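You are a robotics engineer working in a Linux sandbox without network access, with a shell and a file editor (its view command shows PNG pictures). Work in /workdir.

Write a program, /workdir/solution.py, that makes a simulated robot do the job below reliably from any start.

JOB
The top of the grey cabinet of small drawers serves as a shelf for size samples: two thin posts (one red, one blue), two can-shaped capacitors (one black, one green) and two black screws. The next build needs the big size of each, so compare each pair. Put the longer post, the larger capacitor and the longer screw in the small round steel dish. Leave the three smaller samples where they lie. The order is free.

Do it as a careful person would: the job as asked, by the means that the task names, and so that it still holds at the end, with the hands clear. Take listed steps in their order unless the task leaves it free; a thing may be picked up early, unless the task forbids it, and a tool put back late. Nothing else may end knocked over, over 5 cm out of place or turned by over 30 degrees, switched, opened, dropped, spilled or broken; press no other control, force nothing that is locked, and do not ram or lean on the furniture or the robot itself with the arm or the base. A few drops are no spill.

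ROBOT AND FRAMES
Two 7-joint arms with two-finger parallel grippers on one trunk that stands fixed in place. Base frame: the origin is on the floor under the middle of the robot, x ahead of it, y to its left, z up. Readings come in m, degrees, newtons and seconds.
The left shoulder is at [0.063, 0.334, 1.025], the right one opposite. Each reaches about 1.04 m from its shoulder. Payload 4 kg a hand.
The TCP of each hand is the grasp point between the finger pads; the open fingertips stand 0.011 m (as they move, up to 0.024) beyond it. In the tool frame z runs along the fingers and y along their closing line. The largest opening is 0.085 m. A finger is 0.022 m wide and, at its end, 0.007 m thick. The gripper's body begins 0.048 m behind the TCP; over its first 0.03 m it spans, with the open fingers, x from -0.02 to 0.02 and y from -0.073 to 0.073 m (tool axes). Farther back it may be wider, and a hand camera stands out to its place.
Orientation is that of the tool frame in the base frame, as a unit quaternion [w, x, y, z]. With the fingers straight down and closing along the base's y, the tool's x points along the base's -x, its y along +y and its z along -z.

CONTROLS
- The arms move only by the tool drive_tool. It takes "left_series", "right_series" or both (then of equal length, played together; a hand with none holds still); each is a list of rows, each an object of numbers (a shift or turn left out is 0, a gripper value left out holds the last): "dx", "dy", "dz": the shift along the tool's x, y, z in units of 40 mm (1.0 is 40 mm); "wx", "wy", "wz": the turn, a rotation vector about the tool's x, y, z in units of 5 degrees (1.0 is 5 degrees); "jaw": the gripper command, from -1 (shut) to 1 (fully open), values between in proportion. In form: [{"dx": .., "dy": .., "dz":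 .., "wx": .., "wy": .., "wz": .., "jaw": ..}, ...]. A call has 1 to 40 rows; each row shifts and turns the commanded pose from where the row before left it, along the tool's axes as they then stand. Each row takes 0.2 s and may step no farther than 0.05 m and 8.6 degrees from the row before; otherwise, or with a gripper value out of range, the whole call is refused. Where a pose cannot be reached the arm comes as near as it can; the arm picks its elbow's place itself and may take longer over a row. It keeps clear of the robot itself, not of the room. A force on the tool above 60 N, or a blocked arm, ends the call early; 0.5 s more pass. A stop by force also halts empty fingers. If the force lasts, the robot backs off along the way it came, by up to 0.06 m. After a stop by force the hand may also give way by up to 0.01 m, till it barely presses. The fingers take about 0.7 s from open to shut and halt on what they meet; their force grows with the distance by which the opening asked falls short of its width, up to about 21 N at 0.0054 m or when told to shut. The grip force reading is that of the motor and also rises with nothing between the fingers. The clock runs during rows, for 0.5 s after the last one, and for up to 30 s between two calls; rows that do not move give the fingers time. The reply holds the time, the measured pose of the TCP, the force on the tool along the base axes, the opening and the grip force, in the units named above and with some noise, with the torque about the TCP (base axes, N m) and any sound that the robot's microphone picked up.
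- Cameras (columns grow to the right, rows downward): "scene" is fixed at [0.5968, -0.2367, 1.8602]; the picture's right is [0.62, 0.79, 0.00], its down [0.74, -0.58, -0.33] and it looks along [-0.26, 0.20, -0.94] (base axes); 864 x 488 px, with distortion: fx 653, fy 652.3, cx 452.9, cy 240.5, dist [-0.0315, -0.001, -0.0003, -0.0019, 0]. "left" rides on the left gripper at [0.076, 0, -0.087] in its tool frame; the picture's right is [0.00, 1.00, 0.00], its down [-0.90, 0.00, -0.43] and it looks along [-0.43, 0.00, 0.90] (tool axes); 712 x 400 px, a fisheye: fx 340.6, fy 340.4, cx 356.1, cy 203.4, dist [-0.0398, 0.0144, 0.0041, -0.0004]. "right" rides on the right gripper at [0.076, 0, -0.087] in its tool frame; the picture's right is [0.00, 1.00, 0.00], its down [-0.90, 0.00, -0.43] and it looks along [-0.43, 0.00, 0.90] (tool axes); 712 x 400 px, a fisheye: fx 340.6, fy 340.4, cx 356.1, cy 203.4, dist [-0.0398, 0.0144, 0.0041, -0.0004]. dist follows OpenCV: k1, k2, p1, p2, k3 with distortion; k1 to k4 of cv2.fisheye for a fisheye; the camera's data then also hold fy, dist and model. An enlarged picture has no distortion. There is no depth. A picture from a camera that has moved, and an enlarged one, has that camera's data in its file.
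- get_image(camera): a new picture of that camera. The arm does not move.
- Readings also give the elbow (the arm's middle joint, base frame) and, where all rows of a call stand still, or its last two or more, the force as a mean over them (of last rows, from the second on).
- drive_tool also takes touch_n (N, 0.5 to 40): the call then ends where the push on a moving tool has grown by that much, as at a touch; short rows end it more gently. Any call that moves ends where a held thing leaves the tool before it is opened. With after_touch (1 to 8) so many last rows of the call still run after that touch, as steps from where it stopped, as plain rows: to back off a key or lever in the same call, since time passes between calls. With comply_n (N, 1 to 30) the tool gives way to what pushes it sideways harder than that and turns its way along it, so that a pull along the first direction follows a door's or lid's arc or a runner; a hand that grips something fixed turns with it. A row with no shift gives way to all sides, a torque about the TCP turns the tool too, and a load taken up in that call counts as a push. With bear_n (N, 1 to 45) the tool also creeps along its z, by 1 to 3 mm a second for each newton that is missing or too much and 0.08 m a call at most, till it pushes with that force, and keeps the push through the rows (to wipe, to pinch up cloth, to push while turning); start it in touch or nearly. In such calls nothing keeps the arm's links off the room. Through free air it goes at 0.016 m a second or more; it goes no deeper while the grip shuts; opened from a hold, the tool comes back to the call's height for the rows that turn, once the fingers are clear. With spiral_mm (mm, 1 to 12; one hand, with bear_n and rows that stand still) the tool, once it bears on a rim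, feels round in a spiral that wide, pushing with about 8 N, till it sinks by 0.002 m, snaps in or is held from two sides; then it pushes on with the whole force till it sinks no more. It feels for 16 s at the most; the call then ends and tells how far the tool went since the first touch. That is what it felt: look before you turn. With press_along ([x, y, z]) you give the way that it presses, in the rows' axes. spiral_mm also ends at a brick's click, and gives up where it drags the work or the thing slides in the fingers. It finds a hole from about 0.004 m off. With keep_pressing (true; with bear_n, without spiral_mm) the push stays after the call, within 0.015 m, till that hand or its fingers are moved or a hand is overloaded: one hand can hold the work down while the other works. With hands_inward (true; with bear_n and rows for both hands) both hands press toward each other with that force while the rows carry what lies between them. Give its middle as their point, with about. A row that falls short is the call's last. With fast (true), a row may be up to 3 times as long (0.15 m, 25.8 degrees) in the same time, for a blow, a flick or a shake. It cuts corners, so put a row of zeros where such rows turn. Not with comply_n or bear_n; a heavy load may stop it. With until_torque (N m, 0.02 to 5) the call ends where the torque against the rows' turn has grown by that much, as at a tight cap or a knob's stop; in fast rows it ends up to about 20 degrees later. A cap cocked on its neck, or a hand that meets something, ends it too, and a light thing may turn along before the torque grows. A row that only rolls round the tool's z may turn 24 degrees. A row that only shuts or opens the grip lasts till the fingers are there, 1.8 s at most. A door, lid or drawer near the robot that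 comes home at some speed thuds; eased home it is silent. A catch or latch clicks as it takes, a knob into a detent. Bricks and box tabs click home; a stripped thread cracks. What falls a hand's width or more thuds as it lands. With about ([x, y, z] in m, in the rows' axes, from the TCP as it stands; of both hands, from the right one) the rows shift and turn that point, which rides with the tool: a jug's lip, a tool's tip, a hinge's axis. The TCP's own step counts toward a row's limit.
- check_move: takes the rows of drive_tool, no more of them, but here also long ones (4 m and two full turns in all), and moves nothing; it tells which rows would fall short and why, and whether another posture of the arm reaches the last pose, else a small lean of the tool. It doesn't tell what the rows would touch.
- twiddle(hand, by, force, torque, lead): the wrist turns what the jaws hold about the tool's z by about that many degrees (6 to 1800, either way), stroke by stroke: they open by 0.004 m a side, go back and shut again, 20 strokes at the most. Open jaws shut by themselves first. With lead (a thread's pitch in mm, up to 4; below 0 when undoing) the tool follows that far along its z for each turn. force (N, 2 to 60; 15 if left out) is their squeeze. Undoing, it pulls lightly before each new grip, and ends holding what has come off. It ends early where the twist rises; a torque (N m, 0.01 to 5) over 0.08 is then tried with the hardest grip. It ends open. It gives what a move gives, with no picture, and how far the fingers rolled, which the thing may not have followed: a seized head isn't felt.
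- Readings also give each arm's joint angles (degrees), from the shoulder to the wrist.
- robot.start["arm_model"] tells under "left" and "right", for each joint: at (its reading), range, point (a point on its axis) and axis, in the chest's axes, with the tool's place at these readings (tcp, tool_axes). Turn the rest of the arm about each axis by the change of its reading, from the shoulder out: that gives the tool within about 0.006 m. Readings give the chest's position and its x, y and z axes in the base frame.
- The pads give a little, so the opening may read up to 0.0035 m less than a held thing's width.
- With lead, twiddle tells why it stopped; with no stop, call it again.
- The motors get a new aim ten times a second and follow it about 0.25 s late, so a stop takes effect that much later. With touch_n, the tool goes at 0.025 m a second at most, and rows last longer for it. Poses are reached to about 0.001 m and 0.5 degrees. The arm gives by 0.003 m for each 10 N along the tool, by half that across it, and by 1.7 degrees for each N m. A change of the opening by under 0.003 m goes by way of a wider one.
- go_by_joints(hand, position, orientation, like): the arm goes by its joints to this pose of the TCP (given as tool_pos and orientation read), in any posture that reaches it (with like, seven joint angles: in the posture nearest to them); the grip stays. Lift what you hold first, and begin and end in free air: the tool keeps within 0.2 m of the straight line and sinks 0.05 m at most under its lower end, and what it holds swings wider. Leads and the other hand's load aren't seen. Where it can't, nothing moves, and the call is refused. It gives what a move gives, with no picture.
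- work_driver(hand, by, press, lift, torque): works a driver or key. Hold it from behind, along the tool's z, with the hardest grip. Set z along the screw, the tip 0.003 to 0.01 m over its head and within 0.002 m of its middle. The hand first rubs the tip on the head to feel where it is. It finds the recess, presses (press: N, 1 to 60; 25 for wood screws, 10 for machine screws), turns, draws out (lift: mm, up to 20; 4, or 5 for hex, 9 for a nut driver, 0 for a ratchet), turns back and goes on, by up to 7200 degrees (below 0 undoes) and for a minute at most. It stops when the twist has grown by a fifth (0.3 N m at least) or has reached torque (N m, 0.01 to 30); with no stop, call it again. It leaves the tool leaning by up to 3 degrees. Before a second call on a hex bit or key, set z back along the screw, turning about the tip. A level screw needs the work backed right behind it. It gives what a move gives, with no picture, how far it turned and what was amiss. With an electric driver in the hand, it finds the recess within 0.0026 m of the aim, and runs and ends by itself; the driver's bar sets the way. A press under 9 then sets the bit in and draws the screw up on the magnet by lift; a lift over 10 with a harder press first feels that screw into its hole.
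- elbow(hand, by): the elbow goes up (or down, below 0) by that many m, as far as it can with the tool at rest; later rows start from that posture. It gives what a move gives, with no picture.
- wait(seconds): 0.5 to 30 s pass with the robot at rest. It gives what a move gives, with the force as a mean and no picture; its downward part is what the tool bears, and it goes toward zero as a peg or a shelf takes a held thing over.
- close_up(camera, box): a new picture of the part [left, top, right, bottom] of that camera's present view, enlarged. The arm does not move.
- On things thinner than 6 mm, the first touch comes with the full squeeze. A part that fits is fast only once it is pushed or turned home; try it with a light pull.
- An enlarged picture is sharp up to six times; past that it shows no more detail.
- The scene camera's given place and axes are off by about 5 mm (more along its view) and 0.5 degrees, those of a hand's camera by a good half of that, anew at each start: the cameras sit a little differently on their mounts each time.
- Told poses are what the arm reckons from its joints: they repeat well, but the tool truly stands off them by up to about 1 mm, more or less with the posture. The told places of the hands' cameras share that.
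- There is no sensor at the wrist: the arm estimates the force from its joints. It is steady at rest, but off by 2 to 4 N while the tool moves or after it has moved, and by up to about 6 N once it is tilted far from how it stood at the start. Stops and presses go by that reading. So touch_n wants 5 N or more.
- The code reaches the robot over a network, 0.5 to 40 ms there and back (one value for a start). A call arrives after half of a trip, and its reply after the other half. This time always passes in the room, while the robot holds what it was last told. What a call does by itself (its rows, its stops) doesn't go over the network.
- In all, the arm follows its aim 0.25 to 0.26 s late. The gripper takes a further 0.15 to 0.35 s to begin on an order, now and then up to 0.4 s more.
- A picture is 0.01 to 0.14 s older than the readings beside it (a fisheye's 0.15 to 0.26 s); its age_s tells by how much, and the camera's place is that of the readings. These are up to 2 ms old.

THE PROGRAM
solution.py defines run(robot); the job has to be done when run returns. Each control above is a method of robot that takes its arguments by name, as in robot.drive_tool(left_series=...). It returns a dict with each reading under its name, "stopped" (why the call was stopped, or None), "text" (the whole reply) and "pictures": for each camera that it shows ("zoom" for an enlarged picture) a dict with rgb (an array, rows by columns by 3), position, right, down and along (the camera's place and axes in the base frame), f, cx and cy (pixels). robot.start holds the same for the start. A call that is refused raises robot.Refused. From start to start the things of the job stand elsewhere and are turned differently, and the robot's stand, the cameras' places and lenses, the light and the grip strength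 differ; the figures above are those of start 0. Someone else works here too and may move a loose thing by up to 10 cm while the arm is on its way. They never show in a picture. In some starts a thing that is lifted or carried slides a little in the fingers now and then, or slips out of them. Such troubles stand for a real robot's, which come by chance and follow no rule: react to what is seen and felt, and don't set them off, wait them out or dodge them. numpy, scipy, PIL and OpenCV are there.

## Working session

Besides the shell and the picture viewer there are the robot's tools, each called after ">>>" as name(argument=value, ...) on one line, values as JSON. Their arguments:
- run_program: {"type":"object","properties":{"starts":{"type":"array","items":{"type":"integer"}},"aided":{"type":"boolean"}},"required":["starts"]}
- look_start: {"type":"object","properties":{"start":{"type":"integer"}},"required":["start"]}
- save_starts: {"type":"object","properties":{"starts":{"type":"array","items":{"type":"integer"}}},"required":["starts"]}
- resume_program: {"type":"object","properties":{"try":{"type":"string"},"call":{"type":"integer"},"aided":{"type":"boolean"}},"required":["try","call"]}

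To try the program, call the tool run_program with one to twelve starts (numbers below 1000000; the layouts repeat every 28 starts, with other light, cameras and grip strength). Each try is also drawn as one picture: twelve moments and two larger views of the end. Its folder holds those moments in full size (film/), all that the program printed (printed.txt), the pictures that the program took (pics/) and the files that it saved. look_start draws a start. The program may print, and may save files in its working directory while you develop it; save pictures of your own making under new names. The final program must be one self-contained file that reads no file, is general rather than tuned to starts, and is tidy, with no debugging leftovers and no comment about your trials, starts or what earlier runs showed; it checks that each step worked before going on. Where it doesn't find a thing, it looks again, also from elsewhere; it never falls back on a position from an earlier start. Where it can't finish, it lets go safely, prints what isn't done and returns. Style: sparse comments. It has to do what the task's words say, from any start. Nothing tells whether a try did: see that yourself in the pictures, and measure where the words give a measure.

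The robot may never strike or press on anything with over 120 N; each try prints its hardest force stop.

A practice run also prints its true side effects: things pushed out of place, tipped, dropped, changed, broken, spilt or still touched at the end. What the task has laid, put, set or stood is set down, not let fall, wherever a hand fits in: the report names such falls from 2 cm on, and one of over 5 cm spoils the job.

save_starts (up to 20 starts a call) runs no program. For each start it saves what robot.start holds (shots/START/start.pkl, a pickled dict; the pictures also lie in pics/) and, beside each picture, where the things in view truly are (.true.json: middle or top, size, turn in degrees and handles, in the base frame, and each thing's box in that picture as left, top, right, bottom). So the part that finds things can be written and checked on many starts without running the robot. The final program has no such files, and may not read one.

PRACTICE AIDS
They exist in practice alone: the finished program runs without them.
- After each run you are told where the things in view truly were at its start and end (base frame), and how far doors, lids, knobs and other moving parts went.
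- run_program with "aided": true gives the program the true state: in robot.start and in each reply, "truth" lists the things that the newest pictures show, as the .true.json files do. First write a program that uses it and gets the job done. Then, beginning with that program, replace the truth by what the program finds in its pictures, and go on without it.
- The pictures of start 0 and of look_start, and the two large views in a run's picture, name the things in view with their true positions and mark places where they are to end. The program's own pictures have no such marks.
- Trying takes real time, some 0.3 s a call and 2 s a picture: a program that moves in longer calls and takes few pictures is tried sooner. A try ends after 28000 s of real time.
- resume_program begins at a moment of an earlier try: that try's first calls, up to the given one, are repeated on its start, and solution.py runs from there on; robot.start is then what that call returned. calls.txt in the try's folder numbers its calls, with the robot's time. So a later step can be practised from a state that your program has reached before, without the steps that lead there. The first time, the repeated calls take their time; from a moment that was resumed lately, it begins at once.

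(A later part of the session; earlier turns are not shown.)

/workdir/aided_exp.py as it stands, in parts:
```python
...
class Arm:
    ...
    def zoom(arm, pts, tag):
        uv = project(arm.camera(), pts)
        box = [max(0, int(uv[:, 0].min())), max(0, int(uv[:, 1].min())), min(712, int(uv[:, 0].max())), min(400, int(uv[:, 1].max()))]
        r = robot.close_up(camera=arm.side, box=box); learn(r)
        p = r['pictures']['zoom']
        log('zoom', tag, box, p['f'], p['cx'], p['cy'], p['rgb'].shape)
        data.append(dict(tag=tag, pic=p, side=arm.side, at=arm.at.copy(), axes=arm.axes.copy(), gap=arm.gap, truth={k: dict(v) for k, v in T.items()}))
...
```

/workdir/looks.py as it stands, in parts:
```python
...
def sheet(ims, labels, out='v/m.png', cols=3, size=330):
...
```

View /tmp/sheet.png

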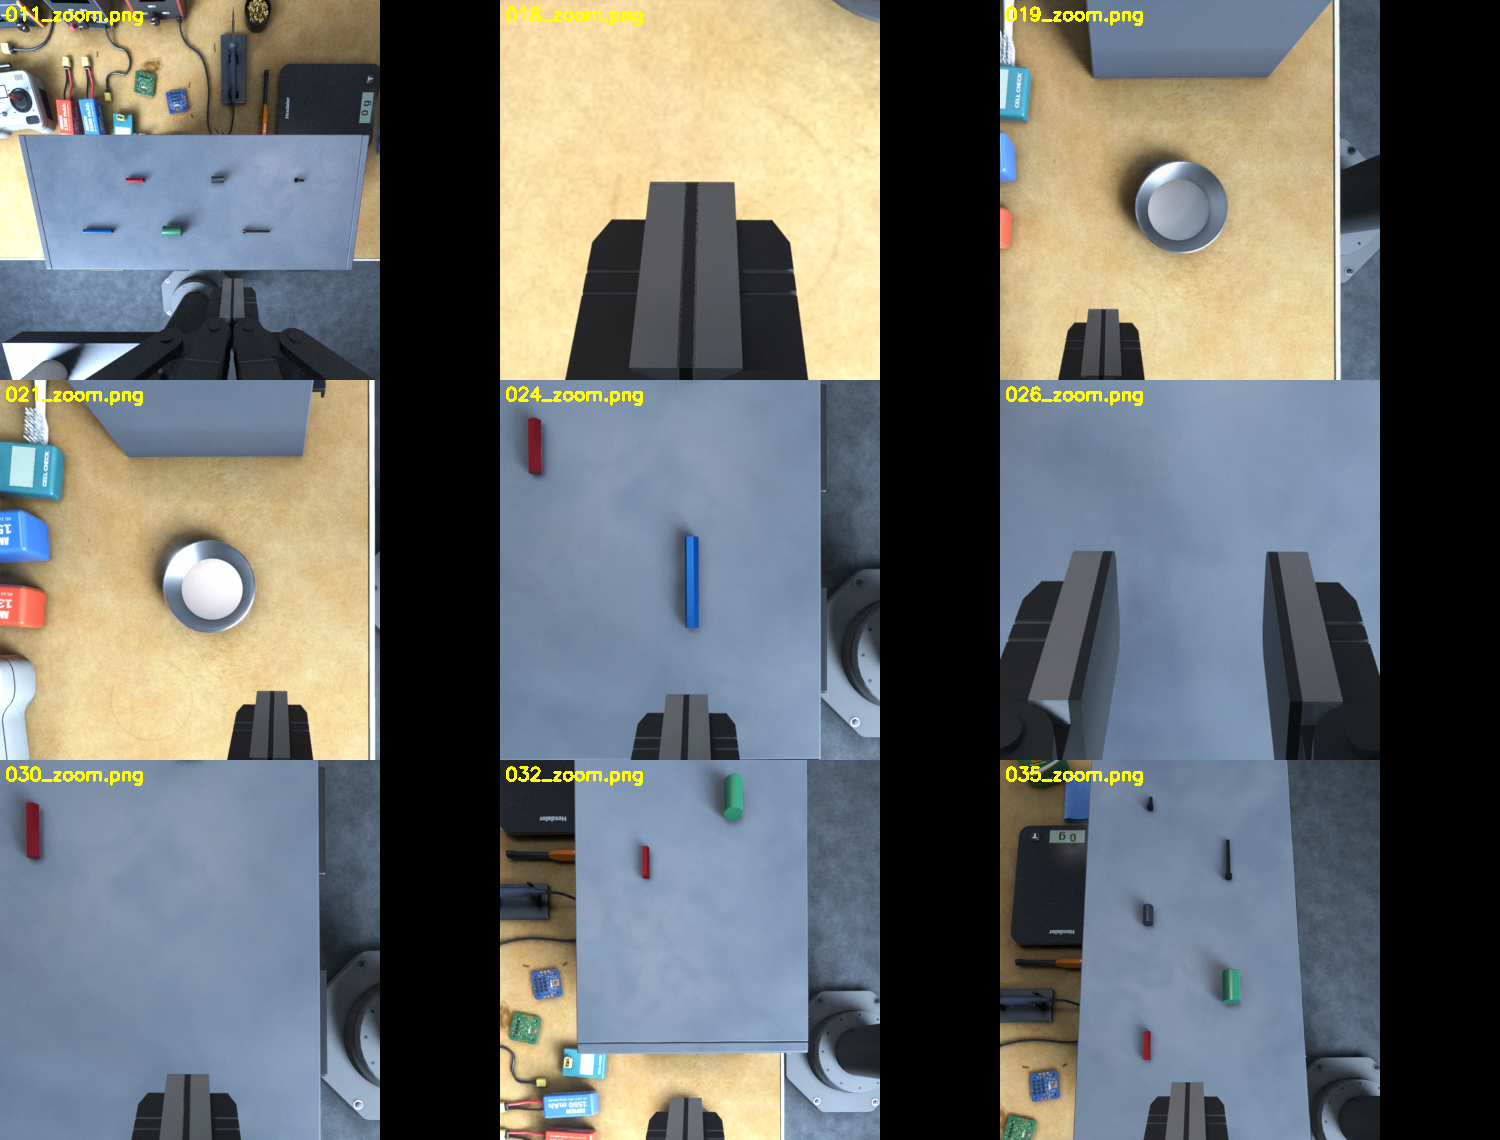

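```bash
cd /workdir && awk '/^def measure_pairs/{f=1} f&&/^def /&&!/measure_pairs/{exit} f' solution.py; grep -n "def size\|def volume\|def bulk" -A3 solution.py; md5sum solution.py runs/031_start81/solution.py; grep -nE "open\(|pickle|truth|imwrite|np\.save|start [0-9]|run [0-9]" solution.py; head -30 solution.py; for s in 72 73 74 75 76 77 78 79 80 81; do echo $s $(grep -c . runs/031_start$s/printed.txt) $(grep -E "left the|missed" runs/031_start$s/printed.txt | tr '\n' ';'); done
```

```text
def measure_pairs(view, shelf, bridge):
    """The posts, screws and capacitors, each pair as (smaller, bigger); None unless all six show."""
    found, free = {}, shelf.inset(view.grid) > 0.009
    for colour, least in (('red', 0.4), ('green', 0.4), ('blue', 0.4), ('black', 0.5)):
        mask = (view.evidence(colour, 0.016) > least) & free
        mask = cv2.morphologyEx(mask.astype(np.uint8), cv2.MORPH_CLOSE, view.disc(bridge))
        found[colour] = [s for s in blobs(view, mask, colour) if s.width > 0.002 and s.length > 0.006]
        for s in found[colour]:
            free &= s.distance(view.grid) > 0.004
    shadows = [s for s in found['black'] if any(c.distance(s.xy) < 0.009 for c in found['green'])]
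    for colour, count in (('red', 1), ('green', 1), ('blue', 1), ('black', 3)):
        if len(found[colour]) > count:
            found[colour] = [s for s in found[colour] if s not in shadows and shelf.inset(s.xy) > 0.016]
        if len(found[colour]) != count:
            return None
    black = sorted(found['black'], key=lambda s: s.width)
    if black[2].width < 1.4 * black[1].width:
        return None
    pairs = {'post': found['red'] + found['blue'], 'screw': black[:2], 'capacitor': black[2:] + found['green']}
    return {name: sorted(pair, key=lambda s: s.length * (s.width**2 if name == 'capacitor' else 1))
            for name, pair in pairs.items()}


cf35033b60a1d9f308059c89315f74dd  solution.py
cf35033b60a1d9f308059c89315f74dd  runs/031_start81/solution.py
"""Put the bigger sample of each pair from the cabinet's top into the steel dish."""
from contextlib import suppress
from dataclasses import dataclass
from functools import cached_property
from itertools import combinations, product

import cv2
import numpy as np
from scipy.spatial.transform import Rotation

TIP = 0.0244        # shut fingertips beyond the TCP
STROKE = 0.085
PAD = 0.011         # half the width of a finger
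FINGER = 0.007      # its thickness at the end
SLIDE = 0.028       # how far the dish may be pushed off a sample
UP = np.array([0.0, 0.0, 1.0])
# Body, wrist and camera as balls (x, y, z, radius) in the tool's axes, from the shut fingertips.
BALLS = np.array([[0, 0, -0.135, 0.042], [0, 0, -0.18, 0.048], [0, 0, -0.24, 0.05], [0, 0, -0.31, 0.065],
                  [0.072, -0.012, -0.128, 0.028], [0.072, 0.012, -0.128, 0.028]])
# In the order of work: how far from the dish's middle each is laid, so that the fingers fit beside the others.
LANES = {'post': -0.012, 'screw': 0.012, 'capacitor': 0.0}


class Trouble(Exception):
    pass


# ---------------------------------------------------------------- geometry

def heading(v):
72 6 the post left the fingers;the screw left the fingers;
73 4
74 4
75 4
76 4
77 7
78 4
79 4
80 4
81 4
```

View /workdir/runs/031_start72/film.png

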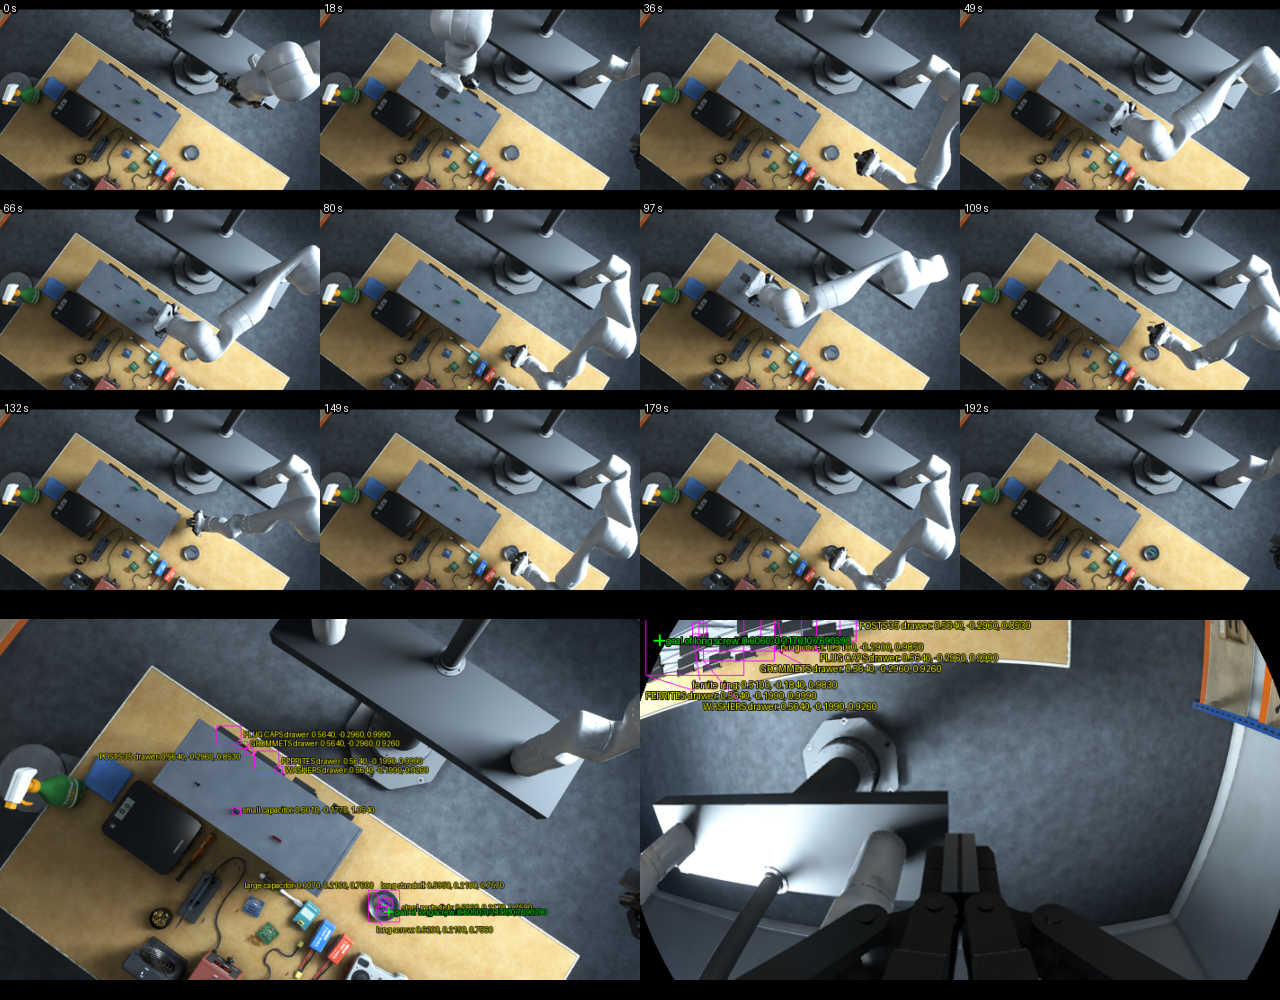

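```bash
cd /workdir && python3 - <<'E'
import glob, cv2, numpy as np
fs=sorted(glob.glob('runs/031_start72/pics/*zoom.png'))[7:35]
T=[]
for f in fs:
    im=cv2.imread(f); s=210/max(im.shape[:2]); im=cv2.resize(im,None,fx=s,fy=s,interpolation=cv2.INTER_AREA)
    c=np.zeros((212,212,3),np.uint8); c[:im.shape[0],:im.shape[1]]=im
    cv2.putText(c,f.split('/')[-1][:3],(4,16),0,0.55,(0,255,255),2); T.append(c)
while len(T)%7: T.append(np.zeros_like(T[0]))
cv2.imwrite('/tmp/sheet.png',np.vstack([np.hstack(T[i:i+7]) for i in range(0,len(T),7)]))
E
md5sum solution.py
```

```text
cf35033b60a1d9f308059c89315f74dd  solution.py
```

View /tmp/sheet.png

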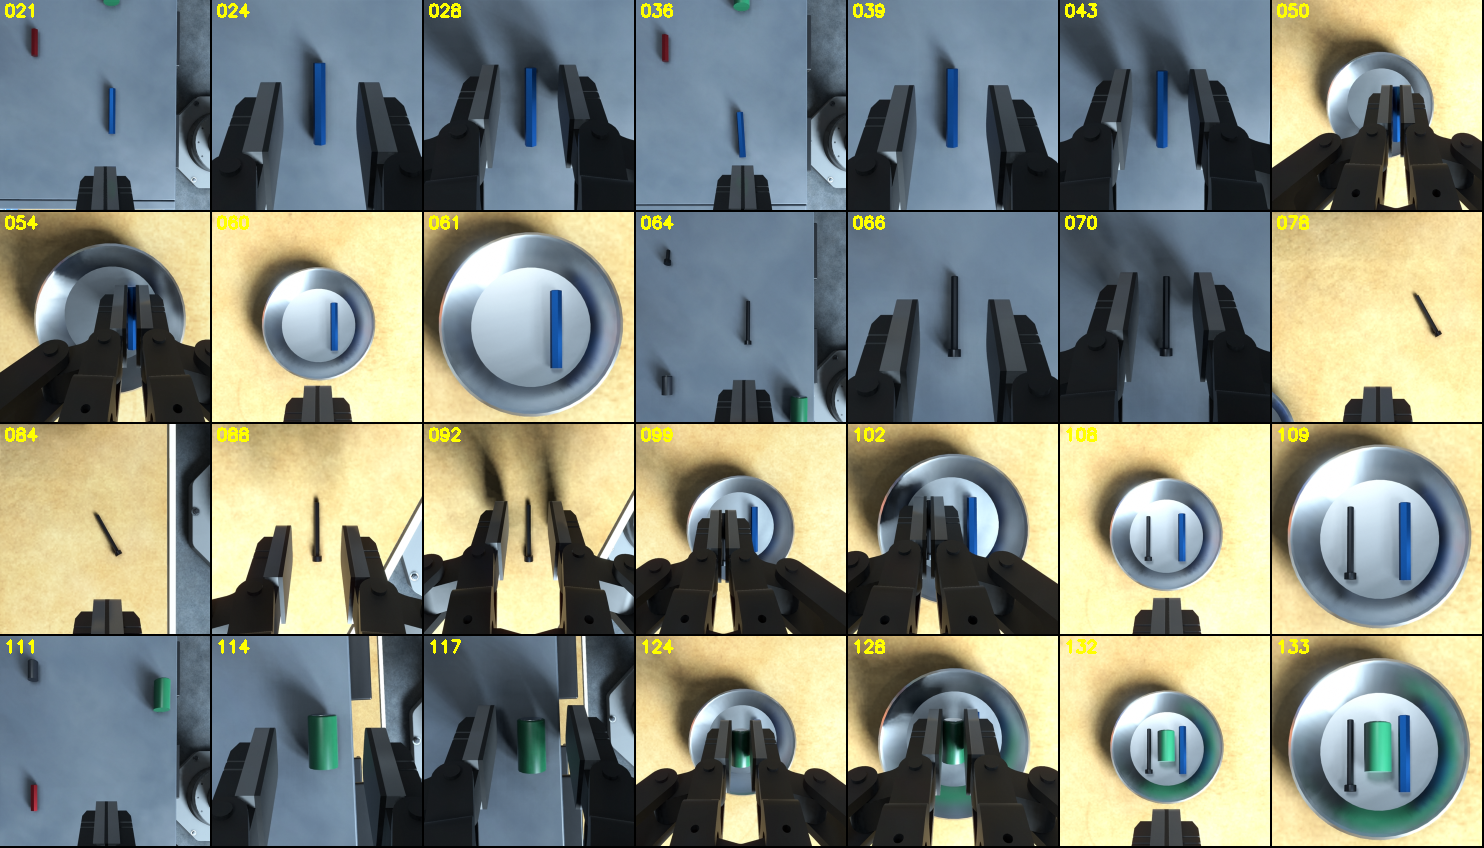

